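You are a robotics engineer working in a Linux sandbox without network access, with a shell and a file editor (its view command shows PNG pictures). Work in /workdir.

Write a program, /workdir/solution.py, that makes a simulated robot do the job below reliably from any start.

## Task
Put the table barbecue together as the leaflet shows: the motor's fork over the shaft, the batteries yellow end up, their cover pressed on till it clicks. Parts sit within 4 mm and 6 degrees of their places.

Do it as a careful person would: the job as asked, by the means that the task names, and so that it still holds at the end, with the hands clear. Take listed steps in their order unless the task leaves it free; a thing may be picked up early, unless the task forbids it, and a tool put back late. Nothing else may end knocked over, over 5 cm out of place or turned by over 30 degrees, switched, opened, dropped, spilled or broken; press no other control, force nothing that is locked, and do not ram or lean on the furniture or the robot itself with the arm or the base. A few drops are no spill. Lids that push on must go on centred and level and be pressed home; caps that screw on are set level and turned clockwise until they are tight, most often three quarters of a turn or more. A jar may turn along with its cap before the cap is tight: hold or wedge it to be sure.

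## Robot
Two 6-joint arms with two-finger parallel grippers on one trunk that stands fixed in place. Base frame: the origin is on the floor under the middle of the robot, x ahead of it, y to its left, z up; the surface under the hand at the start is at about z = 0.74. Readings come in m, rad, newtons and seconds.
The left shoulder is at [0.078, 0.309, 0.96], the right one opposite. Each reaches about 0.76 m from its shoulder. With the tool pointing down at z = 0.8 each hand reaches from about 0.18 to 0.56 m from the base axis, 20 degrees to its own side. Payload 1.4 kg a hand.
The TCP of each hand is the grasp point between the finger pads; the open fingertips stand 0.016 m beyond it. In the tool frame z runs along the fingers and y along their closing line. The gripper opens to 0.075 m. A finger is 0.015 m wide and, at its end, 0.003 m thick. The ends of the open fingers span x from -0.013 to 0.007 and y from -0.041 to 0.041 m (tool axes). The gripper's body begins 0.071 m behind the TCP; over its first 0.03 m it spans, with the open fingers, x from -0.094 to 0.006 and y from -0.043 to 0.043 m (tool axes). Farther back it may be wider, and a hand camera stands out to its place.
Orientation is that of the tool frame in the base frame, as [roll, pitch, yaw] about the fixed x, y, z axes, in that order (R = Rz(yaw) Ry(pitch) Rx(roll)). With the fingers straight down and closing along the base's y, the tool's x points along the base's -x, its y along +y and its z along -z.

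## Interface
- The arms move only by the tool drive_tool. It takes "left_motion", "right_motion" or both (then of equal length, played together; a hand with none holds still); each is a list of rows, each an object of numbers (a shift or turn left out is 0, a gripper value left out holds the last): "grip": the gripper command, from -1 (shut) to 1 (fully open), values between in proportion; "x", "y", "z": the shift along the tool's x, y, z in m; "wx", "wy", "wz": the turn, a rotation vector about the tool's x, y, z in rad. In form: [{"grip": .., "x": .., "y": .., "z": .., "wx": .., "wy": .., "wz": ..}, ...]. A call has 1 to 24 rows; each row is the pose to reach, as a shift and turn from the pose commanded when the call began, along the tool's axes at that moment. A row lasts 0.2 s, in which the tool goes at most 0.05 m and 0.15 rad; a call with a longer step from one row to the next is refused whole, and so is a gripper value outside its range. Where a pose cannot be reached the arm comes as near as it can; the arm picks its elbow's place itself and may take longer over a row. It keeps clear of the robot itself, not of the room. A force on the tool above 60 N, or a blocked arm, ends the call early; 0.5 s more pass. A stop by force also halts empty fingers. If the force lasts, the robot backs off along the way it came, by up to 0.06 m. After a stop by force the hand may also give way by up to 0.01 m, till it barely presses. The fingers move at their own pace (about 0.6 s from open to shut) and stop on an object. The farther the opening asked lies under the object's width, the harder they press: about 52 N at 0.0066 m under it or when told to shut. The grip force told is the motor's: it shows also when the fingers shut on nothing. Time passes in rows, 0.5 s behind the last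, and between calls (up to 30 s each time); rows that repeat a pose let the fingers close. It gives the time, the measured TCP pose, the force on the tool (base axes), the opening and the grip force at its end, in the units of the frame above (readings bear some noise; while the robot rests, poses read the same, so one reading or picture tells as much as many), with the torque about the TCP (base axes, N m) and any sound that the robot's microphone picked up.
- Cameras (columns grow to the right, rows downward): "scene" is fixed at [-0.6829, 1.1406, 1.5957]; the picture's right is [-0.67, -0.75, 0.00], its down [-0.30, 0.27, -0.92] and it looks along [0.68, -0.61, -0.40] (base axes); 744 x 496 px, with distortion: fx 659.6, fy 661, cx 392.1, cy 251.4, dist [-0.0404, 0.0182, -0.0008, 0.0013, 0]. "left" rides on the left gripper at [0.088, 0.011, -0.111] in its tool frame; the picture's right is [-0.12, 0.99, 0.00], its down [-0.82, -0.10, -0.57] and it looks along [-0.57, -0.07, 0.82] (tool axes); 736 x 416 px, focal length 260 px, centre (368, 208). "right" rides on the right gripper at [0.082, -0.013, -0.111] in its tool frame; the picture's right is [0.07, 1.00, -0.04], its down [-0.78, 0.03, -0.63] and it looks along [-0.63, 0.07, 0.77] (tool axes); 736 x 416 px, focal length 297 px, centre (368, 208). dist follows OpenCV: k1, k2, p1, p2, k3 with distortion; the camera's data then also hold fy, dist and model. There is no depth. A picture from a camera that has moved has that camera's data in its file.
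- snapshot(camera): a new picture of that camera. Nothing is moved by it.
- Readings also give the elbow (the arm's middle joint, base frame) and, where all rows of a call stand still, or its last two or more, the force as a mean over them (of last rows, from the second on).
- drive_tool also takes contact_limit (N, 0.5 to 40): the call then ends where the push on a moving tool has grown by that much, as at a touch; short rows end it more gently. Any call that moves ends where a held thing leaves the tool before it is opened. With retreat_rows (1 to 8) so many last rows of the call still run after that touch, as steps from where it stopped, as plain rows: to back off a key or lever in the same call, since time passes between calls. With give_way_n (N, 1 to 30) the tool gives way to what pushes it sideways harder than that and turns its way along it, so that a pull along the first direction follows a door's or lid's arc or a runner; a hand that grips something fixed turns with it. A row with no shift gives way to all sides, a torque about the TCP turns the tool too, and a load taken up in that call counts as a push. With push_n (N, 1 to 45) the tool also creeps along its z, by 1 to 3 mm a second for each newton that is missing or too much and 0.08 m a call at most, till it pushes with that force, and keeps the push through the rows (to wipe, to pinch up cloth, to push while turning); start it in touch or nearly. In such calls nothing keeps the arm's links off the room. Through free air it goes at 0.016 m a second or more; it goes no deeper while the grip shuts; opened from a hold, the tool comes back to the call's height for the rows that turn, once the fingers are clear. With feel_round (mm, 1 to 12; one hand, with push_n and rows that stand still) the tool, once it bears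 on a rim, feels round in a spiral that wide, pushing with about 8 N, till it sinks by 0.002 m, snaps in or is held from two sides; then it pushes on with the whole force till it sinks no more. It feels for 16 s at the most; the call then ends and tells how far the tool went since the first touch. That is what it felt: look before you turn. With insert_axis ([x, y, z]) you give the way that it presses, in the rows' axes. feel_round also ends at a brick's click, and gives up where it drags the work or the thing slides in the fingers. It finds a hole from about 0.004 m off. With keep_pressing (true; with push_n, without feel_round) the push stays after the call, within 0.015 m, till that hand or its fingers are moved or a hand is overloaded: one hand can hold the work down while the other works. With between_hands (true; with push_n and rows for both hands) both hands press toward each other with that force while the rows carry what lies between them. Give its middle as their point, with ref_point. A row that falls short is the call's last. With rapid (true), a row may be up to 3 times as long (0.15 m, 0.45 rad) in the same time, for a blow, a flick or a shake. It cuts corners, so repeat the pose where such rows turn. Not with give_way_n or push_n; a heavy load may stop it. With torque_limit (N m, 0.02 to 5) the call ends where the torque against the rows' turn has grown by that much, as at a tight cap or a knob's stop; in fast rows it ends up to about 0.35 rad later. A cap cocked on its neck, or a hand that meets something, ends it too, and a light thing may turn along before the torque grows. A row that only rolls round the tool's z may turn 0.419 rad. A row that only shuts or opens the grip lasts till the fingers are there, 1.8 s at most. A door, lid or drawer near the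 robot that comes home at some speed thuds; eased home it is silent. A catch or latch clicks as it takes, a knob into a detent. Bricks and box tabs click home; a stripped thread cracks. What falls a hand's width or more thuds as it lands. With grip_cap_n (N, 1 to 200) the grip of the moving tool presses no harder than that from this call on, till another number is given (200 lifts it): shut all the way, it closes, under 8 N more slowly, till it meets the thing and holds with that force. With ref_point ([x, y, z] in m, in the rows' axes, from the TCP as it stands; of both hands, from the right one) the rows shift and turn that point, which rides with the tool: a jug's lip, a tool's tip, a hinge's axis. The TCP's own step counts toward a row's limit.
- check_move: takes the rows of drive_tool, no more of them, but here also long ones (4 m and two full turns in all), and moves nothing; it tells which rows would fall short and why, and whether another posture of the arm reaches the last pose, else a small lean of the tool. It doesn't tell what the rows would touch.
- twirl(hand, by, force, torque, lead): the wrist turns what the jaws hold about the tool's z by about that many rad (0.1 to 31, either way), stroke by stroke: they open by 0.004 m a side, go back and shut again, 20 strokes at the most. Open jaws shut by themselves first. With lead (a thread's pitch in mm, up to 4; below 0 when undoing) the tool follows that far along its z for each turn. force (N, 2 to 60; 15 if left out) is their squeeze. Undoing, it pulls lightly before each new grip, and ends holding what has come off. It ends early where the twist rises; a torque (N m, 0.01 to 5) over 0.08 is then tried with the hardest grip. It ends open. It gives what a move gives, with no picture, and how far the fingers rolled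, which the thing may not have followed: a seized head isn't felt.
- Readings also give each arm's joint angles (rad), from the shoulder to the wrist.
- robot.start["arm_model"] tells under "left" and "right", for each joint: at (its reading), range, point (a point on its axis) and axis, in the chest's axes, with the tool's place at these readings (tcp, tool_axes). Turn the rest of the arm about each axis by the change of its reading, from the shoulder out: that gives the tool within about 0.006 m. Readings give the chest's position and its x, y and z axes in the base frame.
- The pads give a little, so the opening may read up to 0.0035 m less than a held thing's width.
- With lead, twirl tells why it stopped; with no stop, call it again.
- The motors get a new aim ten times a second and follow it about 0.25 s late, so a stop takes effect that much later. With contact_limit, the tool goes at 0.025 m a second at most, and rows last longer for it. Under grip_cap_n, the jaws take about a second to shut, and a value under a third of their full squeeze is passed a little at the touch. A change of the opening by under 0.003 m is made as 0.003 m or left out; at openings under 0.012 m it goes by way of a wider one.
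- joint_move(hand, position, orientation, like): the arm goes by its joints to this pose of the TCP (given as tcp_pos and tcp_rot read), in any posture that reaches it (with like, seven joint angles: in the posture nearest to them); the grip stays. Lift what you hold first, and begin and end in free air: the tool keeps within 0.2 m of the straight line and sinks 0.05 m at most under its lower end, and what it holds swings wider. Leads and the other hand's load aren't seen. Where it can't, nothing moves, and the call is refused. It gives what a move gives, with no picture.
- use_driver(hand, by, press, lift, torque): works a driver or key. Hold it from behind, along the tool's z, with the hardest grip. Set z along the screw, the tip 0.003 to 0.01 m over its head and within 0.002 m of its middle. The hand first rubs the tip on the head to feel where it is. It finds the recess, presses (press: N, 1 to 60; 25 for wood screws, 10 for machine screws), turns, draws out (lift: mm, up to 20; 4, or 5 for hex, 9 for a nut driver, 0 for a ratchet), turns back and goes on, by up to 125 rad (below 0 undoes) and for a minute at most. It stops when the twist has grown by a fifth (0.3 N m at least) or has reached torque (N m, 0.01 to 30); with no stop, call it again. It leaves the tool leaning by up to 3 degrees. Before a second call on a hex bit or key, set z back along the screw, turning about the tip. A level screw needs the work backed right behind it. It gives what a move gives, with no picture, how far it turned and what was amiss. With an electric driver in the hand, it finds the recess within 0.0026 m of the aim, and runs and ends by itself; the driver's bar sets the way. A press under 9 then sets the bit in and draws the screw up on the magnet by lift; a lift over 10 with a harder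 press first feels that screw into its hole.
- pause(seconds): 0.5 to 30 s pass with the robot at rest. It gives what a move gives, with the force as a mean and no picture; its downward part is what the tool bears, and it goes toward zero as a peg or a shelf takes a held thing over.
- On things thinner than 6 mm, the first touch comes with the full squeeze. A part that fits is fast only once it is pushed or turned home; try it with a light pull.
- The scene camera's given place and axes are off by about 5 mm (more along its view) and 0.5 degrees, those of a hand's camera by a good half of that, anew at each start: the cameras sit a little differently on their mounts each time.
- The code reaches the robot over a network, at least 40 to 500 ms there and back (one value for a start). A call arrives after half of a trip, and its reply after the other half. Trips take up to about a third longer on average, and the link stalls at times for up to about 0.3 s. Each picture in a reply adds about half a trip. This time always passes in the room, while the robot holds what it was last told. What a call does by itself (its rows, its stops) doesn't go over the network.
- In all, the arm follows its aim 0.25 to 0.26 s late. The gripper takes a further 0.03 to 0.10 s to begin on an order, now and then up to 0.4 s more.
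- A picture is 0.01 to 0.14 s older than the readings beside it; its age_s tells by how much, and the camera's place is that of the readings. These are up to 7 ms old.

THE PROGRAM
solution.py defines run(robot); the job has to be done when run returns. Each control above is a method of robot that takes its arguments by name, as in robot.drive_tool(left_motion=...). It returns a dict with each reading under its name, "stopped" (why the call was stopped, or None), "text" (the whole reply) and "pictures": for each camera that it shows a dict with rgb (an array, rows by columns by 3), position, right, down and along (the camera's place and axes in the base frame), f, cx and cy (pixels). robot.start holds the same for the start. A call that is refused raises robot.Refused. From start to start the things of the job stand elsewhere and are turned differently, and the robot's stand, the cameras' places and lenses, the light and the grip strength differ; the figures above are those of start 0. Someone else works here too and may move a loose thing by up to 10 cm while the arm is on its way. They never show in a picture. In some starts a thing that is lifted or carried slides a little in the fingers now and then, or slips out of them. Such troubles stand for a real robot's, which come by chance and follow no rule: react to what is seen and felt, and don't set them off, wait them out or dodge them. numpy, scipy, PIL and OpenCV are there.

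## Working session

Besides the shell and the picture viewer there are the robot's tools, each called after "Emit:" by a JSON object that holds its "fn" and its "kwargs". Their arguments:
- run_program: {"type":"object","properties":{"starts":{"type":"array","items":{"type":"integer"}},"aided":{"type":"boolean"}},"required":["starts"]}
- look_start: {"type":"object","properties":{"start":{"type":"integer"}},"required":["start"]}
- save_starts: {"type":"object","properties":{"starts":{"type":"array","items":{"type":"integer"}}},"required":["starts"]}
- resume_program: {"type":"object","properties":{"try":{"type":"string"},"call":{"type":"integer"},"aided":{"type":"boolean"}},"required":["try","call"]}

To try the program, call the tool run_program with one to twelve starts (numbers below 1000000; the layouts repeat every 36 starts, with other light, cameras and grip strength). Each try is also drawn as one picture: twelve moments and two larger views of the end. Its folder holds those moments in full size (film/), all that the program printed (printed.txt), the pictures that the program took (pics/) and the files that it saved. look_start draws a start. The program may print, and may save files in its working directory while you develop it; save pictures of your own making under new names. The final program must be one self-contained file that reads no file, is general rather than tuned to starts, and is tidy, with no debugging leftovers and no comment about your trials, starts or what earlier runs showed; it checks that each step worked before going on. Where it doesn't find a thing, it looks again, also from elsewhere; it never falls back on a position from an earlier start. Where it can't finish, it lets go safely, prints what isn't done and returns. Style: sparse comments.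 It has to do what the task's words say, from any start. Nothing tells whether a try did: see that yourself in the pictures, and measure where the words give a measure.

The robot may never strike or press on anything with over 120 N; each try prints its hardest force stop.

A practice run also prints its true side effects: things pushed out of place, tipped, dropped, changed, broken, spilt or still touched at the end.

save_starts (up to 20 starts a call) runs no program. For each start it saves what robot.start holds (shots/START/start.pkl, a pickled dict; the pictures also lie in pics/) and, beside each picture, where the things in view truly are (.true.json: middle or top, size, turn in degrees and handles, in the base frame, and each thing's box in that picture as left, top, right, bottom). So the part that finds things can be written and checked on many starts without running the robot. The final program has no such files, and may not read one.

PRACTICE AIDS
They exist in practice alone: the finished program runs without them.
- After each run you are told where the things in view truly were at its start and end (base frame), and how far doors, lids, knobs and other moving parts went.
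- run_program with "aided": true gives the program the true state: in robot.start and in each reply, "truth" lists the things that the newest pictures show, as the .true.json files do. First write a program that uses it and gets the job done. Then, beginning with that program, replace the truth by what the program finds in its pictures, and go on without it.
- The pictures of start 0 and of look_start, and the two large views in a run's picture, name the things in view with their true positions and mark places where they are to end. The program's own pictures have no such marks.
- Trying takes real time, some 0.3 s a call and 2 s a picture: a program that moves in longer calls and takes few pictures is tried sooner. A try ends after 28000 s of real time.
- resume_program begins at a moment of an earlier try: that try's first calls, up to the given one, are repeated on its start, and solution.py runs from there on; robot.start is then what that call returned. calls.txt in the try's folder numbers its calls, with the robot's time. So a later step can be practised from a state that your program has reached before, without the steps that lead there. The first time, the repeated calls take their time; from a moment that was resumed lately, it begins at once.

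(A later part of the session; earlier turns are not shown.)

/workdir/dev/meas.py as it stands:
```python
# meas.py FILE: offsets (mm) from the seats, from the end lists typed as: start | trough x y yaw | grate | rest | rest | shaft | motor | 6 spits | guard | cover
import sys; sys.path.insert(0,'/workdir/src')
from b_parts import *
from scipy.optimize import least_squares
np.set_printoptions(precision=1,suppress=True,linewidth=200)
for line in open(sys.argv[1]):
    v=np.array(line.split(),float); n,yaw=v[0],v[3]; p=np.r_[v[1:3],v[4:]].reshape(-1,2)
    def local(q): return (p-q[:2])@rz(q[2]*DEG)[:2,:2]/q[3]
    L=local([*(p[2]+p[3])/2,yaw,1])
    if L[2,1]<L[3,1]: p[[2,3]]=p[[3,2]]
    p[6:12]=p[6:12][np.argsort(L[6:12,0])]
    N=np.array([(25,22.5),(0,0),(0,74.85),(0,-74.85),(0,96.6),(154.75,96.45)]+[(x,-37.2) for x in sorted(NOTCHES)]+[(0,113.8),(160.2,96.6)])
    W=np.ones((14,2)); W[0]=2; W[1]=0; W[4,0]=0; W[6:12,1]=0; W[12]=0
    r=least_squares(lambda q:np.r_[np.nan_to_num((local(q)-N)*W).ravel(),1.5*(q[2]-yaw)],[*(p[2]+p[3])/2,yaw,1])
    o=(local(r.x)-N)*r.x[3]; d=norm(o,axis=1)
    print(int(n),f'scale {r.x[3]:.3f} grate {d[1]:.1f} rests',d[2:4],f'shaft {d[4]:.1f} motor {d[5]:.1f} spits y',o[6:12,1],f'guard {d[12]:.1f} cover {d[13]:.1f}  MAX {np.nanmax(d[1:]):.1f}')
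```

View /workdir/runs/052_start334/film.png

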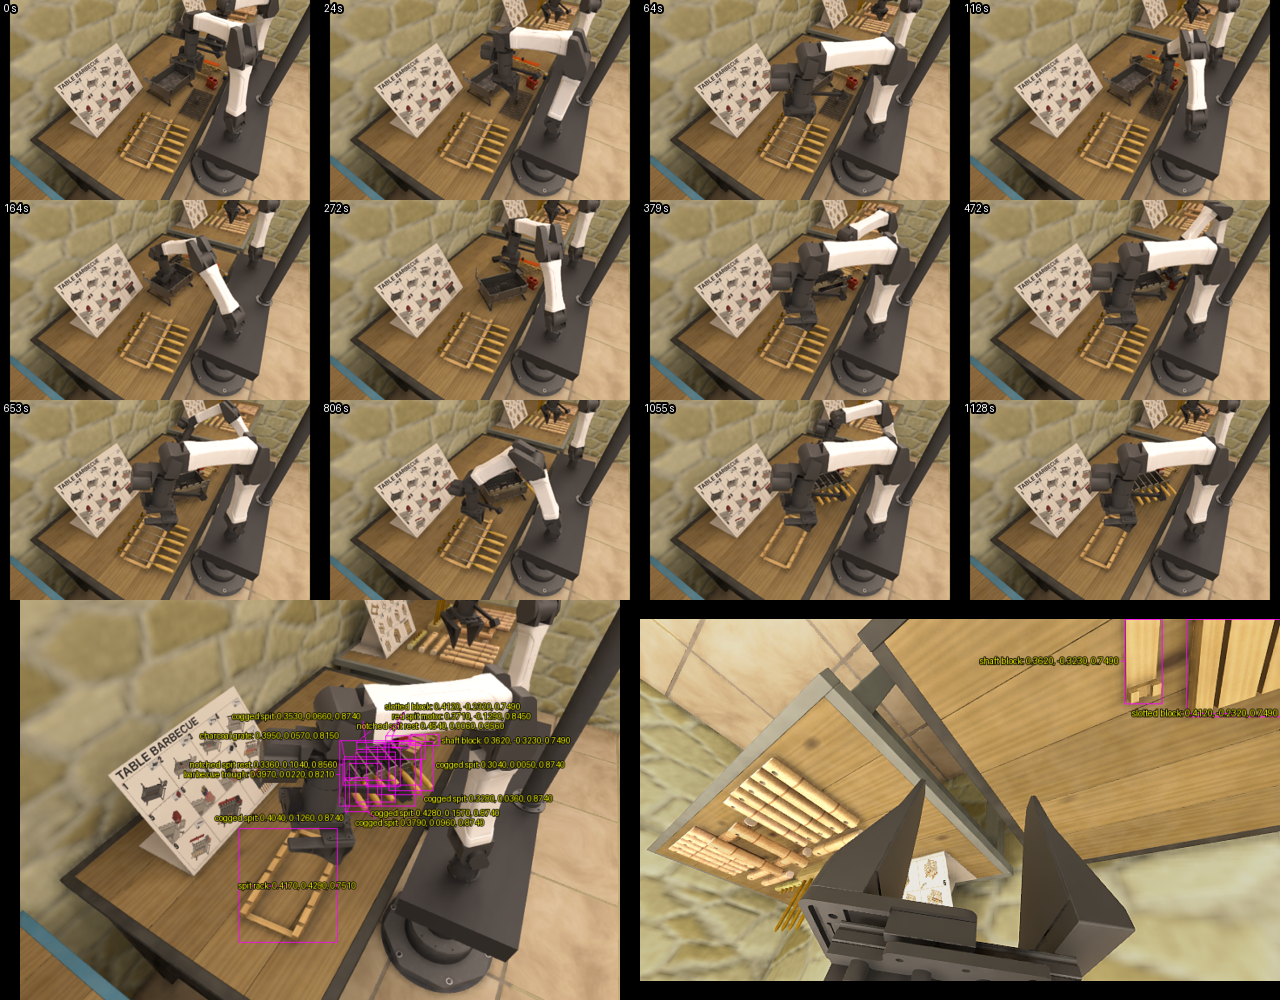

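```bash
cd /workdir && cat > dev/ends52.txt <<'EOF'
330 453 -2 -156 467 29 498 -41 438 99 509 -60 362 -125 544 102 506 91 471 74 435 58 398 42 363 26 514 -76 357 -127
331 415 -59 -174 438 -35 431 43 446 -110 449 -131 290 -147 533 14 493 9 454 5 415 1 375 -2 336 -6 450 -149 284 -148
332 423 -10 -167 442 18 459 -54 425 88 464 -74 316 -108 526 74 490 64 453 57 416 48 380 39 343 30 469 -91 311 -110
333 418 -54 -138 421 -22 375 33 469 -75 485 -91 373 -191 469 66 441 41 413 17 384 -6 358 -33 329 -57 495 -103 369 -195
334 397 22 -130 395 57 336 104 454 6 470 -8 371 -129 428 157 404 126 379 96 353 66 328 36 304 5 nan nan nan nan
335 436 -45 -175 459 -21 454 54 465 -96 469 -117 312 -130 554 24 515 21 477 17 437 15 399 12 360 7 470 -135 307 -130
336 371 -83 -173 393 -59 384 14 401 -130 404 -151 255 -169 481 -11 445 -16 406 -21 370 -26 333 -30 295 -34 407 -168 249 -169
337 415 -10 -162 431 20 409 93 455 -54 461 -75 312 -122 514 85 478 73 440 62 403 49 365 37 327 25 469 -91 306 -124
EOF
python dev/meas.py dev/ends52.txt; ls runs/052_start334/pics | grep png | tail -4; ls runs/052_start330/pics | grep png | tail -42 | tr '\n' ' '; cat dev/pm.py
```

```text
330 scale 1.024 grate 1.0 rests [0.5 0.8] shaft 2.2 motor 0.7 spits y [ 1.6 -3.4 -1.7 -1.4 -1.4 -0.6] guard 1.6 cover 0.4  MAX 3.4
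331 scale 1.026 grate 1.7 rests [0.4 0.4] shaft 1.4 motor 0.4 spits y [0.4 1.4 1.6 1.7 0.8 0.9] guard 0.6 cover 0.4  MAX 1.7
332 scale 0.976 grate 0.9 rests [0.4 1. ] shaft 1.0 motor 0.4 spits y [-0.4  1.3 -0.2  0.4  1.1  1.6] guard 1.9 cover 0.3  MAX 1.9
333 scale 0.968 grate 1.2 rests [1.4 1.2] shaft 0.8 motor 0.6 spits y [ 2.   2.   1.3 -0.9  2.   0.6] guard 0.7 cover 0.7  MAX 2.0
334 scale 1.021 grate 1.1 rests [1.3 1.2] shaft 1.9 motor 0.7 spits y [-1.6 -0.2 -0.3 -1.2 -1.2  0.1] guard nan cover nan  MAX 1.9
335 scale 1.007 grate 0.8 rests [0.7 0.6] shaft 1.8 motor 0.4 spits y [0.4 0.4 1.4 0.2 0.2 2.2] guard 1.3 cover 0.6  MAX 2.2
336 scale 0.970 grate 0.9 rests [0.3 0.1] shaft 0.5 motor 0.5 spits y [-0.3  0.4  0.7  1.5  1.1  0.5] guard 1.4 cover 0.7  MAX 1.5
337 scale 1.022 grate 1.4 rests [0.9 0.5] shaft 1.4 motor 0.6 spits y [ 0.5  1.  -0.   1.2  1.1  1. ] guard 1.4 cover 0.2  MAX 1.4
611_right.png
613_right.png
622_right.png
627_right.png
714_left.png 717_left.png 721_left.png 723_left.png 725_left.png 727_left.png 735_left.png 744_left.png 751_left.png 754_left.png 757_left.png 760_left.png 765_left.png 769_right.png 771_right.png 773_right.png 775_right.png 778_left.png 780_left.png 783_left.png 786_left.png 788_left.png 790_left.png 792_left.png 809_left.png 812_left.png 815_left.png 818_left.png 823_left.png 826_right.png 828_right.png 830_right.png 832_right.png 835_right.png 837_right.png 840_right.png 843_right.png 846_right.png 849_right.png 851_right.png 859_right.png 864_right.png import sys,glob,cv2,numpy as np
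run=sys.argv[1]; cols=int(sys.argv[2]); ims=[]
for n in sys.argv[3:]:
    f=sorted(glob.glob(f'/workdir/runs/{run}/pics/{int(n):03d}_*.png'))[-1]
    im=cv2.imread(f); w=1500//cols; im=cv2.resize(im,(w,w*416//736),interpolation=cv2.INTER_AREA)
    cv2.putText(im,n,(4,16),0,0.55,(0,255,0),2); ims.append(im)
while len(ims)%cols: ims.append(0*ims[0])
cv2.imwrite('/tmp/m.png',np.vstack([np.hstack(ims[i:i+cols]) for i in range(0,len(ims),cols)]))
```

```bash
cd /workdir && python - <<'EOF'
import cv2,numpy as np
a=cv2.imread('runs/052_start334/pics/627_right.png'); b=cv2.imread('runs/052_start330/pics/864_right.png')
cv2.imwrite('/tmp/m.png',np.hstack([a,b]))
EOF
```

```text
(no output)
```

View /tmp/m.png

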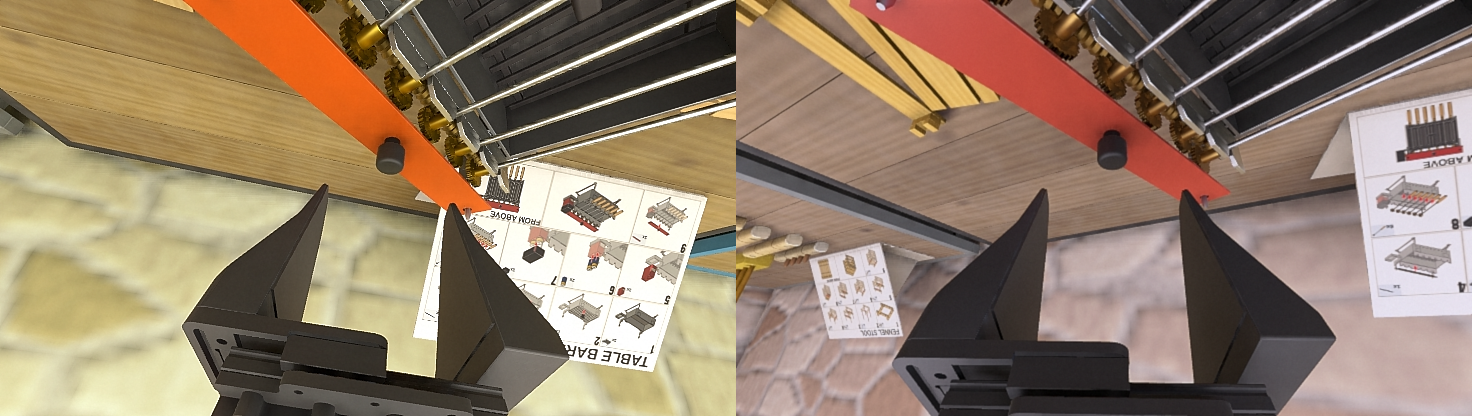

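```bash
cd /workdir && ls runs/052_start334/pics | grep png | tail -14 | tr '\n' ' '; python - <<'EOF'
import cv2,numpy as np,glob
def g(r,n): return cv2.resize(cv2.imread(glob.glob(f'runs/052_start{r}/pics/{n}_*.png')[0]),(500,283),interpolation=cv2.INTER_AREA)
L=sorted(int(f.split('/')[-1].split('_')[0]) for f in glob.glob('runs/052_start334/pics/*.png'))[-12:-10]
cv2.imwrite('/tmp/m.png',np.vstack([np.hstack([g(334,L[0]),g(334,L[1]),g(330,769)]),np.hstack([g(330,826),g(330,830),g(330,832)])]))
EOF
```

```text
582_left.png 585_left.png 587_left.png 592_right.png 595_left.png 599_right.png 601_right.png 604_right.png 607_right.png 609_right.png 611_right.png 613_right.png 622_right.png 627_right.png 
```

View /tmp/m.png

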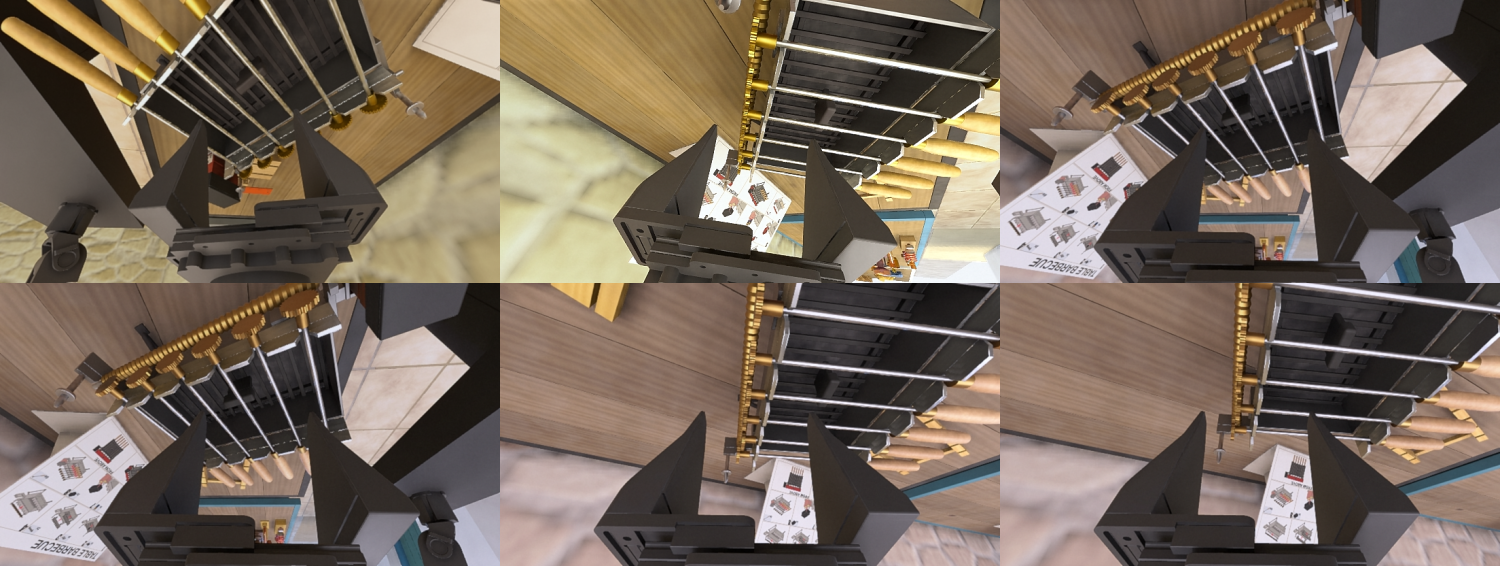

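```bash
cd /workdir && sed -n 1,3p runs/052_start334/calls.txt | cut -c1-200; grep -n -i "push_n\|snap\b\|click" runs/052_start334/calls.txt | cut -c1-160 | head; ls runs/052_start334/pics | grep "right.png" | tail -22 | tr '\n' ' '
```

```text
1 0.2 s snapshot
2 1.0 s snapshot
3 5.1 s drive_tool
344_right.png 348_right.png 351_right.png 354_right.png 356_right.png 359_right.png 361_right.png 377_right.png 382_right.png 384_right.png 387_right.png 398_right.png 592_right.png 599_right.png 601_right.png 604_right.png 607_right.png 609_right.png 611_right.png 613_right.png 622_right.png 627_right.png 
```

```bash
cd /workdir && python dev/pm.py 052_start334 3 344 398 607
```

```text
(no output)
```

View /tmp/m.png

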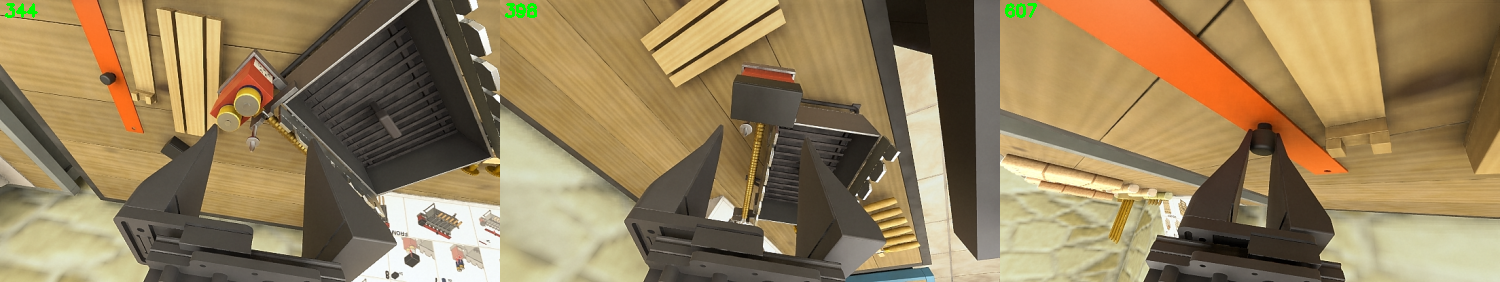

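Emit:
{"fn": "run_program", "kwargs": {"starts": [338,339,340,341,342,343,344,345,346,347,349,350]}}

```text
start 338: the program ran to its end; ended at 1247 s after 731 calls; force stops 0; side effects: none; picture: runs/053_start338/film.png
truly, at the start (base frame, m): barbecue trough middle [0.501, -0.098, 0.824], turned -94.0 degrees; charcoal grate middle [0.311, -0.058, 0.769], turned -93.0 degrees; notched spit rest middle [0.332, -0.38, 0.778], turned 6.0 degrees; notched spit rest middle [0.328, -0.34, 0.778], turned 6.0 degrees; brass worm shaft middle [0.417, -0.442, 0.763], turned -169.0 degrees; red spit motor middle [0.319, -0.256, 0.774], turned 47.0 degrees; blue battery middle [0.592, -0.383, 0.765], turned 69.0 degrees; blue battery middle [0.624, -0.329, 0.765], turned 22.0 degrees; cogged spit middle [0.372, 0.361, 0.764], turned -89.0 degrees; cogged spit middle [0.373, 0.314, 0.764], turned -89.0 degrees; cogged spit middle [0.374, 0.267, 0.764], turned -89.0 degrees; cogged spit middle [0.375, 0.22, 0.764], turned -89.0 degrees; cogged spit middle [0.376, 0.172, 0.764], turned -89.0 degrees; cogged spit middle [0.377, 0.125, 0.764], turned -89.0 degrees; red cog guard middle [0.371, -0.553, 0.753], turned 173.0 degrees; battery cover middle [0.623, -0.542, 0.755], turned 142.0 degrees
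truly, at the end (base frame, m): barbecue trough middle [0.395, -0.055, 0.824], turned -172.0 degrees; charcoal grate middle [0.416, -0.028, 0.818], turned -171.0 degrees; notched spit rest middle [0.405, 0.048, 0.859], turned 8.0 degrees; notched spit rest middle [0.427, -0.104, 0.859], turned 9.0 degrees; brass worm shaft middle [0.432, -0.126, 0.854], turned -172.0 degrees; red spit motor middle [0.275, -0.149, 0.848], turned -171.0 degrees; cogged spit middle [0.507, 0.026, 0.877], turned -171.0 degrees; cogged spit middle [0.468, 0.018, 0.877], turned -172.0 degrees; cogged spit middle [0.43, 0.014, 0.877], turned -172.0 degrees; cogged spit middle [0.391, 0.007, 0.877], turned -172.0 degrees; cogged spit middle [0.352, 0.001, 0.877], turned -172.0 degrees; cogged spit middle [0.313, -0.006, 0.877], turned -172.0 degrees; red cog guard middle [0.433, -0.143, 0.908], turned 9.0 degrees; battery cover middle [0.269, -0.15, 0.889], turned 8.0 degrees; slotted block middle [0.33, -0.359, 0.752], turned -84.0 degrees; shaft block middle [0.417, -0.442, 0.752], turned -79.0 degrees
The barbecue is put together.

start 339: the program ran to its end; ended at 1459 s after 768 calls; force stops 0; side effects: none; picture: runs/053_start339/film.png
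truly, at the start (base frame, m): barbecue trough middle [0.529, -0.114, 0.82], turned -94.0 degrees; charcoal grate middle [0.32, -0.066, 0.764], turned -95.0 degrees; notched spit rest middle [0.331, -0.376, 0.773], turned -9.0 degrees; notched spit rest middle [0.338, -0.333, 0.773], turned -9.0 degrees; brass worm shaft middle [0.366, -0.45, 0.758], turned 179.0 degrees; red spit motor middle [0.306, -0.248, 0.769], turned 40.0 degrees; blue battery middle [0.664, -0.521, 0.76], turned -150.0 degrees; blue battery middle [0.53, -0.392, 0.76], turned 14.0 degrees; cogged spit middle [0.479, 0.346, 0.76], turned -91.0 degrees; cogged spit middle [0.478, 0.299, 0.76], turned -91.0 degrees; cogged spit middle [0.477, 0.25, 0.76], turned -91.0 degrees; cogged spit middle [0.476, 0.204, 0.76], turned -91.0 degrees; cogged spit middle [0.476, 0.156, 0.76], turned -91.0 degrees; cogged spit middle [0.475, 0.108, 0.76], turned -91.0 degrees; red cog guard middle [0.355, -0.568, 0.749], turned -154.0 degrees; battery cover middle [0.718, -0.325, 0.751], turned -15.0 degrees
truly, at the end (base frame, m): barbecue trough middle [0.384, -0.073, 0.82], turned -176.0 degrees; charcoal grate middle [0.408, -0.047, 0.814], turned -176.0 degrees; notched spit rest middle [0.413, -0.125, 0.854], turned 4.0 degrees; notched spit rest middle [0.404, 0.028, 0.854], turned 4.0 degrees; brass worm shaft middle [0.417, -0.147, 0.85], turned -176.0 degrees; red spit motor middle [0.258, -0.158, 0.843], turned -176.0 degrees; cogged spit middle [0.503, -0.001, 0.872], turned -176.0 degrees; cogged spit middle [0.464, -0.007, 0.872], turned -176.0 degrees; cogged spit middle [0.426, -0.007, 0.872], turned -176.0 degrees; cogged spit middle [0.387, -0.012, 0.872], turned -176.0 degrees;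 cogged spit middle [0.346, -0.013, 0.872], turned -176.0 degrees; cogged spit middle [0.308, -0.018, 0.872], turned -176.0 degrees; red cog guard middle [0.417, -0.163, 0.904], turned 4.0 degrees; battery cover middle [0.253, -0.159, 0.885], turned -176.0 degrees; shaft block middle [0.366, -0.449, 0.748], turned -91.0 degrees; slotted block middle [0.334, -0.356, 0.748], turned -99.0 degrees
The barbecue is put together.

start 340: the program ran to its end; ended at 1125 s after 616 calls; force stops 0; side effects: none; picture: runs/053_start340/film.png
truly, at the start (base frame, m): barbecue trough middle [0.618, -0.041, 0.821], turned 0.0 degrees; charcoal grate middle [0.343, 0.007, 0.768], turned -92.0 degrees; notched spit rest middle [0.399, -0.3, 0.776], turned -16.0 degrees; notched spit rest middle [0.41, -0.259, 0.776], turned -16.0 degrees; brass worm shaft middle [0.382, -0.378, 0.762], turned 171.0 degrees; red spit motor middle [0.261, -0.167, 0.772], turned -34.0 degrees; blue battery middle [0.664, -0.426, 0.764], turned 10.0 degrees; blue battery middle [0.558, -0.25, 0.764], turned 2.0 degrees; cogged spit middle [0.468, 0.387, 0.763], turned -92.0 degrees; cogged spit middle [0.466, 0.342, 0.763], turned -92.0 degrees; cogged spit middle [0.464, 0.295, 0.763], turned -92.0 degrees; cogged spit middle [0.462, 0.25, 0.763], turned -92.0 degrees; cogged spit middle [0.46, 0.204, 0.763], turned -92.0 degrees; cogged spit middle [0.458, 0.158, 0.763], turned -92.0 degrees; red cog guard middle [0.321, -0.491, 0.752], turned 166.0 degrees; battery cover middle [0.58, -0.518, 0.754], turned 98.0 degrees
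truly, at the end (base frame, m): barbecue trough middle [0.396, -0.038, 0.821], turned -106.0 degrees; charcoal grate middle [0.381, -0.008, 0.815], turned 74.0 degrees; notched spit rest middle [0.453, -0.027, 0.854], turned 74.0 degrees; notched spit rest middle [0.31, 0.014, 0.854], turned 74.0 degrees; brass worm shaft middle [0.474, -0.033, 0.85], turned -106.0 degrees; red spit motor middle [0.431, -0.18, 0.844], turned -106.0 degrees; cogged spit middle [0.371, 0.095, 0.872], turned -106.0 degrees; cogged spit middle [0.362, 0.058, 0.872], turned -106.0 degrees; cogged spit middle [0.352, 0.022, 0.872], turned -106.0 degrees; cogged spit middle [0.341, -0.014, 0.872], turned -106.0 degrees; cogged spit middle [0.33, -0.05, 0.872], turned -106.0 degrees; cogged spit middle [0.319, -0.088, 0.872], turned -106.0 degrees; red cog guard middle [0.49, -0.038, 0.902], turned -106.0 degrees; battery cover middle [0.429, -0.185, 0.884], turned 74.0 degrees; shaft block middle [0.382, -0.377, 0.751], turned -99.0 degrees; slotted block middle [0.404, -0.281, 0.751], turned -106.0 degrees
The barbecue is put together.

start 341: the program ran to its end; ended at 943 s after 604 calls; force stops 0; side effects: none; picture: runs/053_start341/film.png
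truly, at the start (base frame, m): barbecue trough middle [0.445, -0.087, 0.819], turned -99.0 degrees; charcoal grate middle [0.231, -0.025, 0.767], turned 87.0 degrees; notched spit rest middle [0.299, -0.325, 0.775], turned -2.0 degrees; notched spit rest middle [0.3, -0.284, 0.775], turned -2.0 degrees; brass worm shaft middle [0.306, -0.413, 0.761], turned 5.0 degrees; red spit motor middle [0.23, -0.196, 0.771], turned 28.0 degrees; blue battery middle [0.459, -0.353, 0.763], turned -156.0 degrees; blue battery middle [0.681, -0.275, 0.763], turned -67.0 degrees; cogged spit middle [0.369, 0.419, 0.762], turned -98.0 degrees; cogged spit middle [0.362, 0.373, 0.762], turned -98.0 degrees; cogged spit middle [0.356, 0.328, 0.762], turned -98.0 degrees; cogged spit middle [0.349, 0.284, 0.762], turned -98.0 degrees; cogged spit middle [0.343, 0.239, 0.762], turned -98.0 degrees; cogged spit middle [0.337, 0.194, 0.762], turned -98.0 degrees; red cog guard middle [0.433, -0.502, 0.751], turned -179.0 degrees; battery cover middle [0.714, -0.353, 0.753], turned -173.0 degrees
truly, at the end (base frame, m): barbecue trough middle [0.389, -0.054, 0.819], turned -142.0 degrees; charcoal grate middle [0.396, -0.022, 0.814], turned 38.0 degrees; notched spit rest middle [0.44, -0.079, 0.852], turned 38.0 degrees; notched spit rest middle [0.35, 0.037, 0.852], turned 38.0 degrees; brass worm shaft middle [0.453, -0.096, 0.848], turned 38.0 degrees; red spit motor middle [0.334, -0.188, 0.842], turned -142.0 degrees; cogged spit middle [0.446, 0.066, 0.87], turned -142.0 degrees; cogged spit middle [0.417, 0.043, 0.87], turned -142.0 degrees; cogged spit middle [0.387, 0.019, 0.87], turned -142.0 degrees; cogged spit middle [0.358, -0.004, 0.87], turned -142.0 degrees;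 cogged spit middle [0.327, -0.027, 0.87], turned -142.0 degrees; cogged spit middle [0.298, -0.05, 0.87], turned -142.0 degrees; red cog guard middle [0.462, -0.11, 0.899], turned -142.0 degrees; battery cover middle [0.329, -0.191, 0.882], turned 38.0 degrees; shaft block middle [0.306, -0.413, 0.75], turned -85.0 degrees; slotted block middle [0.299, -0.306, 0.75], turned -92.0 degrees
The barbecue is put together.

start 342: the program ran to its end; ended at 1522 s after 749 calls; force stops 0; side effects: none; picture: runs/053_start342/film.png
truly, at the start (base frame, m): barbecue trough middle [0.644, 0.153, 0.818], turned 2.0 degrees; charcoal grate middle [0.406, 0.189, 0.765], turned -86.0 degrees; notched spit rest middle [0.461, -0.148, 0.774], turned 21.0 degrees; notched spit rest middle [0.446, -0.109, 0.774], turned 21.0 degrees; brass worm shaft middle [0.471, -0.22, 0.759], turned -163.0 degrees; red spit motor middle [0.409, -0.003, 0.77], turned 42.0 degrees; blue battery middle [0.607, -0.054, 0.762], turned -34.0 degrees; blue battery middle [0.572, -0.033, 0.762], turned -94.0 degrees; cogged spit middle [0.377, 0.581, 0.761], turned -77.0 degrees; cogged spit middle [0.387, 0.537, 0.761], turned -77.0 degrees; cogged spit middle [0.397, 0.492, 0.761], turned -77.0 degrees; cogged spit middle [0.407, 0.449, 0.761], turned -77.0 degrees; cogged spit middle [0.417, 0.405, 0.761], turned -77.0 degrees; cogged spit middle [0.427, 0.36, 0.761], turned -77.0 degrees; red cog guard middle [0.568, -0.336, 0.75], turned 153.0 degrees; shaft block middle [0.472, -0.22, 0.749], turned -73.0 degrees
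truly, at the end (base frame, m): barbecue trough middle [0.452, 0.119, 0.818], turned -169.0 degrees; charcoal grate middle [0.471, 0.145, 0.813], turned -169.0 degrees; notched spit rest middle [0.458, 0.217, 0.851], turned 11.0 degrees; notched spit rest middle [0.485, 0.073, 0.851], turned 11.0 degrees; brass worm shaft middle [0.49, 0.053, 0.847], turned -169.0 degrees; red spit motor middle [0.34, 0.025, 0.841], turned -169.0 degrees; cogged spit middle [0.557, 0.199, 0.869], turned -169.0 degrees; cogged spit middle [0.521, 0.192, 0.869], turned -169.0 degrees; cogged spit middle [0.483, 0.186, 0.869], turned -169.0 degrees; cogged spit middle [0.446, 0.179, 0.869], turned -169.0 degrees; cogged spit middle [0.409, 0.17, 0.869], turned -169.0 degrees; cogged spit middle [0.372, 0.163, 0.869], turned -169.0 degrees; red cog guard middle [0.494, 0.036, 0.899], turned -169.0 degrees; battery cover middle [0.335, 0.024, 0.881], turned 11.0 degrees; spit rack middle [0.438, 0.479, 0.751], turned -77.0 degrees; shaft block middle [0.472, -0.221, 0.749], turned -72.0 degrees
The barbecue is put together.

start 343: the program ran to its end; ended at 1143 s after 600 calls; force stops 0; side effects: none; picture: runs/053_start343/film.png
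truly, at the start (base frame, m): barbecue trough middle [0.522, -0.062, 0.817], turned -102.0 degrees; charcoal grate middle [0.312, 0.049, 0.765], turned -93.0 degrees; notched spit rest middle [0.393, -0.308, 0.773], turned -9.0 degrees; notched spit rest middle [0.4, -0.264, 0.773], turned -9.0 degrees; brass worm shaft middle [0.357, -0.378, 0.759], turned -180.0 degrees; red spit motor middle [0.244, -0.142, 0.769], turned 59.0 degrees; blue battery middle [0.547, -0.275, 0.761], turned -146.0 degrees; blue battery middle [0.327, -0.153, 0.761], turned -97.0 degrees; cogged spit middle [0.487, 0.441, 0.76], turned -91.0 degrees; cogged spit middle [0.487, 0.396, 0.76], turned -91.0 degrees; cogged spit middle [0.486, 0.351, 0.76], turned -91.0 degrees; cogged spit middle [0.486, 0.306, 0.76], turned -91.0 degrees; cogged spit middle [0.486, 0.261, 0.76], turned -91.0 degrees; cogged spit middle [0.485, 0.216, 0.76], turned -91.0 degrees; red cog guard middle [0.337, -0.496, 0.75], turned 3.0 degrees; battery cover middle [0.702, -0.373, 0.751], turned -108.0 degrees
truly, at the end (base frame, m): barbecue trough middle [0.365, 0.047, 0.817], turned -175.0 degrees; charcoal grate middle [0.387, 0.071, 0.811], turned -175.0 degrees; notched spit rest middle [0.393, -0.002, 0.85], turned 5.0 degrees; notched spit rest middle [0.381, 0.143, 0.85], turned 5.0 degrees; brass worm shaft middle [0.396, -0.022, 0.846], turned -175.0 degrees; red spit motor middle [0.245, -0.035, 0.84], turned -175.0 degrees; cogged spit middle [0.479, 0.114, 0.867], turned -176.0 degrees; cogged spit middle [0.44, 0.112, 0.867], turned -175.0 degrees; cogged spit middle [0.403, 0.11, 0.867], turned -175.0 degrees; cogged spit middle [0.365, 0.106, 0.867], turned -176.0 degrees; cogged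 spit middle [0.328, 0.102, 0.867], turned -176.0 degrees; cogged spit middle [0.291, 0.099, 0.867], turned -175.0 degrees; red cog guard middle [0.398, -0.039, 0.897], turned 5.0 degrees; battery cover middle [0.24, -0.035, 0.879], turned 5.0 degrees; shaft block middle [0.357, -0.378, 0.749], turned -90.0 degrees; slotted block middle [0.397, -0.285, 0.749], turned -99.0 degrees
The barbecue is put together.

start 344: the program ran to its end; ended at 1051 s after 608 calls; force stops 0; side effects: none; picture: runs/053_start344/film.png
truly, at the start (base frame, m): barbecue trough middle [0.426, -0.282, 0.824], turned -104.0 degrees; charcoal grate middle [0.223, -0.223, 0.772], turned -90.0 degrees; notched spit rest middle [0.263, -0.538, 0.78], turned -4.0 degrees; notched spit rest middle [0.266, -0.497, 0.78], turned -4.0 degrees; brass worm shaft middle [0.308, -0.63, 0.766], turned -19.0 degrees; red spit motor middle [0.263, -0.403, 0.776], turned -103.0 degrees; blue battery middle [0.752, -0.478, 0.768], turned 55.0 degrees; blue battery middle [0.683, -0.331, 0.768], turned -90.0 degrees; cogged spit middle [0.321, 0.236, 0.767], turned -87.0 degrees; cogged spit middle [0.323, 0.191, 0.767], turned -87.0 degrees; cogged spit middle [0.325, 0.147, 0.767], turned -87.0 degrees; cogged spit middle [0.327, 0.102, 0.767], turned -87.0 degrees; cogged spit middle [0.329, 0.057, 0.767], turned -87.0 degrees; cogged spit middle [0.331, 0.013, 0.767], turned -87.0 degrees; red cog guard middle [0.437, -0.762, 0.757], turned -5.0 degrees; battery cover middle [0.591, -0.464, 0.759], turned 103.0 degrees
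truly, at the end (base frame, m): barbecue trough middle [0.381, -0.201, 0.824], turned -93.0 degrees; charcoal grate middle [0.362, -0.175, 0.818], turned -93.0 degrees; notched spit rest middle [0.433, -0.179, 0.856], turned 87.0 degrees; notched spit rest middle [0.288, -0.171, 0.856], turned 87.0 degrees; brass worm shaft middle [0.453, -0.181, 0.852], turned -93.0 degrees; red spit motor middle [0.445, -0.329, 0.846], turned -93.0 degrees; cogged spit middle [0.329, -0.081, 0.874], turned -93.0 degrees; cogged spit middle [0.328, -0.118, 0.874], turned -93.0 degrees; cogged spit middle [0.325, -0.155, 0.874], turned -93.0 degrees; cogged spit middle [0.323, -0.192, 0.874], turned -93.0 degrees; cogged spit middle [0.32, -0.229, 0.874], turned -93.0 degrees; cogged spit middle [0.32, -0.266, 0.874], turned -93.0 degrees; red cog guard middle [0.469, -0.181, 0.903], turned 87.0 degrees; battery cover middle [0.445, -0.334, 0.885], turned 87.0 degrees; slotted block middle [0.264, -0.519, 0.756], turned -94.0 degrees; shaft block middle [0.307, -0.631, 0.756], turned -109.0 degrees
The barbecue is put together.

start 345: the program ran to its end; ended at 1227 s after 632 calls; force stops 0; side effects: none; picture: runs/053_start345/film.png
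truly, at the start (base frame, m): barbecue trough middle [0.489, -0.01, 0.812], turned -92.0 degrees; charcoal grate middle [0.284, 0.027, 0.759], turned -91.0 degrees; notched spit rest middle [0.408, -0.29, 0.768], turned 7.0 degrees; notched spit rest middle [0.402, -0.245, 0.768], turned 7.0 degrees; brass worm shaft middle [0.399, -0.374, 0.753], turned 176.0 degrees; red spit motor middle [0.305, -0.128, 0.764], turned -124.0 degrees; blue battery middle [0.652, -0.319, 0.755], turned -173.0 degrees; blue battery middle [0.573, -0.265, 0.755], turned -172.0 degrees; cogged spit middle [0.418, 0.474, 0.755], turned -97.0 degrees; cogged spit middle [0.412, 0.429, 0.755], turned -97.0 degrees; cogged spit middle [0.407, 0.383, 0.755], turned -97.0 degrees; cogged spit middle [0.402, 0.338, 0.755], turned -97.0 degrees; cogged spit middle [0.396, 0.292, 0.755], turned -97.0 degrees; cogged spit middle [0.391, 0.248, 0.755], turned -97.0 degrees; red cog guard middle [0.766, -0.243, 0.744], turned 84.0 degrees; battery cover middle [0.651, -0.173, 0.746], turned 90.0 degrees
truly, at the end (base frame, m): barbecue trough middle [0.349, 0.018, 0.812], turned -168.0 degrees; charcoal grate middle [0.369, 0.045, 0.807], turned -169.0 degrees; notched spit rest middle [0.355, 0.117, 0.846], turned 11.0 degrees; notched spit rest middle [0.383, -0.028, 0.846], turned 12.0 degrees; brass worm shaft middle [0.388, -0.049, 0.841], turned -169.0 degrees; red spit motor middle [0.239, -0.079, 0.835], turned -168.0 degrees; cogged spit middle [0.455, 0.1, 0.863], turned -169.0 degrees; cogged spit middle [0.418, 0.092, 0.863], turned -169.0 degrees; cogged spit middle [0.381, 0.084, 0.863], turned -169.0 degrees; cogged spit middle [0.343, 0.077, 0.863], turned -169.0 degrees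; cogged spit middle [0.307, 0.069, 0.863], turned -169.0 degrees; cogged spit middle [0.269, 0.061, 0.863], turned -169.0 degrees; red cog guard middle [0.39, -0.065, 0.893], turned -169.0 degrees; battery cover middle [0.234, -0.08, 0.875], turned -169.0 degrees; shaft block middle [0.399, -0.374, 0.743], turned -94.0 degrees; spit rack middle [0.441, 0.356, 0.745], turned -97.0 degrees
The barbecue is put together.

start 346: the program ran to its end; ended at 1029 s after 621 calls; force stops 0; side effects: none; picture: runs/053_start346/film.png
truly, at the start (base frame, m): barbecue trough middle [0.441, -0.084, 0.825], turned -84.0 degrees; charcoal grate middle [0.244, -0.064, 0.772], turned -86.0 degrees; notched spit rest middle [0.346, -0.383, 0.78], turned -5.0 degrees; notched spit rest middle [0.35, -0.339, 0.78], turned -5.0 degrees; brass worm shaft middle [0.385, -0.463, 0.766], turned -9.0 degrees; red spit motor middle [0.198, -0.242, 0.777], turned -16.0 degrees; blue battery middle [0.582, -0.566, 0.768], turned -71.0 degrees; blue battery middle [0.586, -0.051, 0.768], turned 5.0 degrees; cogged spit middle [0.376, 0.356, 0.768], turned -96.0 degrees; cogged spit middle [0.371, 0.31, 0.768], turned -96.0 degrees; cogged spit middle [0.366, 0.266, 0.768], turned -96.0 degrees; cogged spit middle [0.362, 0.221, 0.768], turned -96.0 degrees; cogged spit middle [0.357, 0.176, 0.768], turned -96.0 degrees; cogged spit middle [0.352, 0.131, 0.768], turned -96.0 degrees; red cog guard middle [0.355, -0.598, 0.757], turned 30.0 degrees; battery cover middle [0.722, -0.419, 0.759], turned -114.0 degrees
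truly, at the end (base frame, m): barbecue trough middle [0.402, -0.105, 0.825], turned -100.0 degrees; charcoal grate middle [0.385, -0.078, 0.819], turned -100.0 degrees; notched spit rest middle [0.457, -0.09, 0.858], turned 80.0 degrees; notched spit rest middle [0.313, -0.063, 0.858], turned 80.0 degrees; brass worm shaft middle [0.477, -0.094, 0.853], turned 79.0 degrees; red spit motor middle [0.451, -0.242, 0.847], turned -101.0 degrees; cogged spit middle [0.367, 0.022, 0.875], turned -101.0 degrees; cogged spit middle [0.36, -0.014, 0.875], turned -101.0 degrees; cogged spit middle [0.353, -0.05, 0.875], turned -100.0 degrees; cogged spit middle [0.347, -0.088, 0.875], turned -100.0 degrees; cogged spit middle [0.339, -0.125, 0.875], turned -100.0 degrees; cogged spit middle [0.334, -0.162, 0.875], turned -101.0 degrees; red cog guard middle [0.494, -0.096, 0.905], turned 80.0 degrees; battery cover middle [0.45, -0.247, 0.887], turned -100.0 degrees; shaft block middle [0.385, -0.46, 0.756], turned -99.0 degrees; slotted block middle [0.348, -0.361, 0.756], turned -95.0 degrees
The barbecue is put together.

start 347: the program ran to its end; ended at 1093 s after 595 calls; force stops 0; side effects: none; picture: runs/053_start347/film.png
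truly, at the start (base frame, m): barbecue trough middle [0.516, 0.016, 0.814], turned -92.0 degrees; charcoal grate middle [0.309, 0.068, 0.76], turned -84.0 degrees; notched spit rest middle [0.381, -0.252, 0.769], turned 7.0 degrees; notched spit rest middle [0.376, -0.213, 0.769], turned 7.0 degrees; brass worm shaft middle [0.369, -0.329, 0.754], turned -164.0 degrees; red spit motor middle [0.335, -0.126, 0.765], turned 18.0 degrees; blue battery middle [0.727, -0.186, 0.756], turned 145.0 degrees; blue battery middle [0.599, -0.393, 0.756], turned 88.0 degrees; cogged spit middle [0.281, 0.487, 0.756], turned -41.0 degrees; cogged spit middle [0.316, 0.457, 0.756], turned -41.0 degrees; cogged spit middle [0.351, 0.427, 0.756], turned -41.0 degrees; cogged spit middle [0.386, 0.397, 0.756], turned -41.0 degrees; cogged spit middle [0.422, 0.366, 0.756], turned -41.0 degrees; cogged spit middle [0.457, 0.336, 0.756], turned -41.0 degrees; red cog guard middle [0.386, -0.396, 0.745], turned 13.0 degrees; battery cover middle [0.415, -0.47, 0.747], turned -94.0 degrees
truly, at the end (base frame, m): barbecue trough middle [0.355, 0.063, 0.814], turned -162.0 degrees; charcoal grate middle [0.371, 0.091, 0.809], turned -160.0 degrees; notched spit rest middle [0.35, 0.164, 0.848], turned 18.0 degrees; notched spit rest middle [0.396, 0.021, 0.848], turned 18.0 degrees; brass worm shaft middle [0.404, 0.001, 0.844], turned -162.0 degrees; red spit motor middle [0.255, -0.048, 0.838], turned -162.0 degrees; cogged spit middle [0.453, 0.158, 0.866], turned -163.0 degrees; cogged spit middle [0.416, 0.146, 0.866], turned -162.0 degrees; cogged spit middle [0.38, 0.135, 0.866], turned -162.0 degrees; cogged spit middle [0.343, 0.122, 0.866], turned -163.0 degrees; cogged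 spit middle [0.307, 0.11, 0.866], turned -163.0 degrees; cogged spit middle [0.27, 0.098, 0.866], turned -162.0 degrees; red cog guard middle [0.407, -0.017, 0.897], turned -162.0 degrees; battery cover middle [0.25, -0.05, 0.879], turned 18.0 degrees; spit rack middle [0.393, 0.441, 0.746], turned -41.0 degrees; shaft block middle [0.369, -0.329, 0.744], turned -74.0 degrees
The barbecue is put together.

start 349: the program ran to its end; ended at 1112 s after 651 calls; force stops 0; side effects: none; picture: runs/053_start349/film.png
truly, at the start (base frame, m): barbecue trough middle [0.466, -0.009, 0.818], turned -101.0 degrees; charcoal grate middle [0.269, 0.076, 0.763], turned -96.0 degrees; notched spit rest middle [0.308, -0.24, 0.772], turned 6.0 degrees; notched spit rest middle [0.304, -0.2, 0.772], turned 6.0 degrees; brass worm shaft middle [0.294, -0.35, 0.756], turned 167.0 degrees; red spit motor middle [0.252, -0.098, 0.768], turned -10.0 degrees; blue battery middle [0.68, -0.177, 0.759], turned 62.0 degrees; blue battery middle [0.626, -0.095, 0.759], turned -147.0 degrees; cogged spit middle [0.385, 0.517, 0.758], turned -86.0 degrees; cogged spit middle [0.389, 0.469, 0.758], turned -86.0 degrees; cogged spit middle [0.392, 0.422, 0.758], turned -86.0 degrees; cogged spit middle [0.396, 0.374, 0.758], turned -86.0 degrees; cogged spit middle [0.4, 0.326, 0.758], turned -86.0 degrees; cogged spit middle [0.403, 0.279, 0.758], turned -86.0 degrees; red cog guard middle [0.633, -0.48, 0.747], turned 11.0 degrees; battery cover middle [0.607, -0.231, 0.749], turned -104.0 degrees
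truly, at the end (base frame, m): barbecue trough middle [0.4, 0.032, 0.818], turned -126.0 degrees; charcoal grate middle [0.395, 0.067, 0.812], turned -126.0 degrees; notched spit rest middle [0.334, 0.112, 0.853], turned 54.0 degrees; notched spit rest middle [0.459, 0.02, 0.853], turned 54.0 degrees; brass worm shaft middle [0.476, 0.005, 0.849], turned -127.0 degrees; red spit motor middle [0.38, -0.122, 0.842], turned -126.0 degrees; cogged spit middle [0.424, 0.17, 0.872], turned -126.0 degrees; cogged spit middle [0.4, 0.138, 0.872], turned -127.0 degrees; cogged spit middle [0.378, 0.105, 0.872], turned -127.0 degrees; cogged spit middle [0.354, 0.073, 0.872], turned -127.0 degrees; cogged spit middle [0.33, 0.041, 0.872], turned -127.0 degrees; cogged spit middle [0.307, 0.009, 0.872], turned -126.0 degrees; red cog guard middle [0.49, -0.004, 0.903], turned 53.0 degrees; battery cover middle [0.377, -0.126, 0.884], turned -126.0 degrees; shaft block middle [0.294, -0.349, 0.746], turned -103.0 degrees; spit rack middle [0.433, 0.401, 0.748], turned -86.0 degrees
The barbecue is put together.

start 350: the program ran to its end; ended at 1081 s after 694 calls; force stops 0; side effects: none; picture: runs/053_start350/film.png
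truly, at the start (base frame, m): barbecue trough middle [0.456, -0.145, 0.827], turned -69.0 degrees; charcoal grate middle [0.22, -0.012, 0.775], turned -92.0 degrees; notched spit rest middle [0.354, -0.376, 0.784], turned -5.0 degrees; notched spit rest middle [0.357, -0.335, 0.784], turned -5.0 degrees; brass worm shaft middle [0.397, -0.477, 0.769], turned -164.0 degrees; red spit motor middle [0.229, -0.209, 0.78], turned -139.0 degrees; blue battery middle [0.546, -0.315, 0.771], turned -130.0 degrees; blue battery middle [0.643, -0.35, 0.771], turned 180.0 degrees; cogged spit middle [0.329, 0.381, 0.771], turned -76.0 degrees; cogged spit middle [0.34, 0.338, 0.771], turned -76.0 degrees; cogged spit middle [0.35, 0.294, 0.771], turned -76.0 degrees; cogged spit middle [0.361, 0.25, 0.771], turned -76.0 degrees; cogged spit middle [0.372, 0.207, 0.771], turned -76.0 degrees; cogged spit middle [0.383, 0.163, 0.771], turned -76.0 degrees; red cog guard middle [0.324, -0.575, 0.76], turned -20.0 degrees; battery cover middle [0.724, -0.413, 0.762], turned 108.0 degrees
truly, at the end (base frame, m): barbecue trough middle [0.373, -0.09, 0.827], turned -131.0 degrees; charcoal grate middle [0.372, -0.058, 0.822], turned -131.0 degrees; notched spit rest middle [0.318, -0.01, 0.86], turned 49.0 degrees; notched spit rest middle [0.428, -0.106, 0.86], turned 49.0 degrees; brass worm shaft middle [0.443, -0.119, 0.856], turned -131.0 degrees; red spit motor middle [0.344, -0.232, 0.85], turned -130.0 degrees; cogged spit middle [0.407, 0.037, 0.877], turned -131.0 degrees; cogged spit middle [0.383, 0.008, 0.877], turned -131.0 degrees; cogged spit middle [0.359, -0.02, 0.877], turned -131.0 degrees; cogged spit middle [0.334, -0.049, 0.877], turned -131.0 degrees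; cogged spit middle [0.31, -0.077, 0.877], turned -131.0 degrees; cogged spit middle [0.284, -0.103, 0.877], turned -131.0 degrees; red cog guard middle [0.457, -0.13, 0.907], turned 49.0 degrees; battery cover middle [0.341, -0.235, 0.889], turned 50.0 degrees; shaft block middle [0.397, -0.477, 0.759], turned -74.0 degrees; slotted block middle [0.356, -0.357, 0.759], turned -95.0 degrees
The barbecue is put together.
```

```bash
cd /workdir && cmp solution.py /tmp/final_v5.py && cmp solution.py runs/053_start350/solution.py && echo "same file" ; cat > dev/ends53.txt <<'EOF'
338 395 -55 -172 416 -28 405 48 427 -104 432 -126 275 -149 507 26 468 18 430 14 391 7 352 1 313 -6 433 -143 269 -150
339 384 -73 -176 408 -47 413 -125 404 28 417 -147 258 -158 503 -1 464 -7 426 -7 387 -12 346 -13 308 -18 417 -163 253 -159
340 396 -38 -106 381 -8 453 -27 310 14 474 -33 431 -180 371 95 362 58 352 22 341 -14 330 -50 319 -88 490 -38 429 -185
341 389 -54 -142 396 -22 440 -79 350 37 453 -96 334 -188 446 66 417 43 387 19 358 -4 327 -27 298 -50 462 -110 329 -191
342 452 119 -169 471 145 458 217 485 73 490 53 340 25 557 199 521 192 483 186 446 179 409 170 372 163 494 36 335 24
343 365 47 -175 387 71 393 -2 381 143 396 -22 245 -35 479 114 440 112 403 110 365 106 328 102 291 99 398 -39 240 -35
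344 381 -201 -93 362 -175 433 -179 288 -171 453 -181 445 -329 329 -81 328 -118 325 -155 323 -192 320 -229 320 -266 469 -181 445 -334
345 349 18 -168 369 45 355 117 383 -28 388 -49 239 -79 455 100 418 92 381 84 343 77 307 69 269 61 390 -65 234 -80
346 402 -105 -100 385 -78 457 -90 313 -63 477 -94 451 -242 367 22 360 -14 353 -50 347 -88 339 -125 334 -162 494 -96 450 -247
347 355 63 -162 371 91 350 164 396 21 404 1 255 -48 453 158 416 146 380 135 343 122 307 110 270 98 407 -17 250 -50
349 400 32 -126 395 67 334 112 459 20 476 5 380 -122 424 170 400 138 378 105 354 73 330 41 307 9 490 -4 377 -126
350 373 -90 -131 372 -58 318 -10 428 -106 443 -119 344 -232 407 37 383 8 359 -20 334 -49 310 -77 284 -103 457 -130 341 -235
EOF
python dev/meas.py dev/ends53.txt; cat runs/05[23]_*/printed.txt | sort | uniq -c
```

```text
same file
338 scale 1.020 grate 0.5 rests [0.6 0.9] shaft 1.1 motor 0.3 spits y [-2.4 -0.3 -1.9 -0.8 -0.6  0.5] guard 0.5 cover 0.2  MAX 2.4
339 scale 1.020 grate 1.6 rests [0.7 1.1] shaft 1.8 motor 0.3 spits y [-2.8  0.4 -2.3 -0.  -1.9  0.4] guard 1.4 cover 1.0  MAX 2.9
340 scale 0.988 grate 1.2 rests [0.7 0.9] shaft 0.9 motor 0.6 spits y [-2.1 -0.4  0.  -0.5 -1.  -0.9] guard 0.5 cover 0.6  MAX 2.1
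341 scale 0.976 grate 1.3 rests [0.3 0.7] shaft 0.3 motor 0.7 spits y [-1.3 -0.9 -0.4 -0.  -0.9 -0.5] guard 1.4 cover 0.8  MAX 1.4
342 scale 0.978 grate 0.7 rests [0.3 0.2] shaft 1.2 motor 0.4 spits y [-0.8 -0.5 -1.6 -1.5  0.5  0.6] guard 1.9 cover 0.4  MAX 1.9
343 scale 0.973 grate 0.3 rests [0.5 0.6] shaft 1.2 motor 0.1 spits y [ 0.8 -0.4 -1.5 -0.6  0.3  0.3] guard 1.6 cover 0.6  MAX 1.6
344 scale 0.962 grate 1.5 rests [0.6 0.8] shaft 0.6 motor 0.2 spits y [-0.8  0.2 -0.8 -0.8 -1.8  0.2] guard 0.9 cover 0.4  MAX 1.8
345 scale 0.985 grate 0.5 rests [0.9 0.5] shaft 0.3 motor 0.4 spits y [-0.7 -0.2  0.3 -0.4  0.3  0.6] guard 1.5 cover 0.6  MAX 1.5
346 scale 0.976 grate 1.6 rests [0.5 0.2] shaft 1.0 motor 0.6 spits y [ 0.9  0.5  0.1  1.  -0.2  1.6] guard 0.5 cover 0.4  MAX 1.7
347 scale 1.003 grate 2.2 rests [0.2 0.5] shaft 1.7 motor 0.4 spits y [-0.4 -0.4 -1.  -0.1  0.3  0.3] guard 1.1 cover 0.7  MAX 2.2
349 scale 1.035 grate 1.6 rests [0.4 0.8] shaft 1.7 motor 0.8 spits y [-1.4 -1.5  0.6  0.5  0.4  1.1] guard 0.9 cover 0.6  MAX 1.7
350 scale 0.968 grate 0.9 rests [1.1 0.4] shaft 0.2 motor 0.3 spits y [-0.5  0.6  1.   1.3  1.7 -0.7] guard 1.4 cover 0.8  MAX 1.7
     20 The barbecue is put together.
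```

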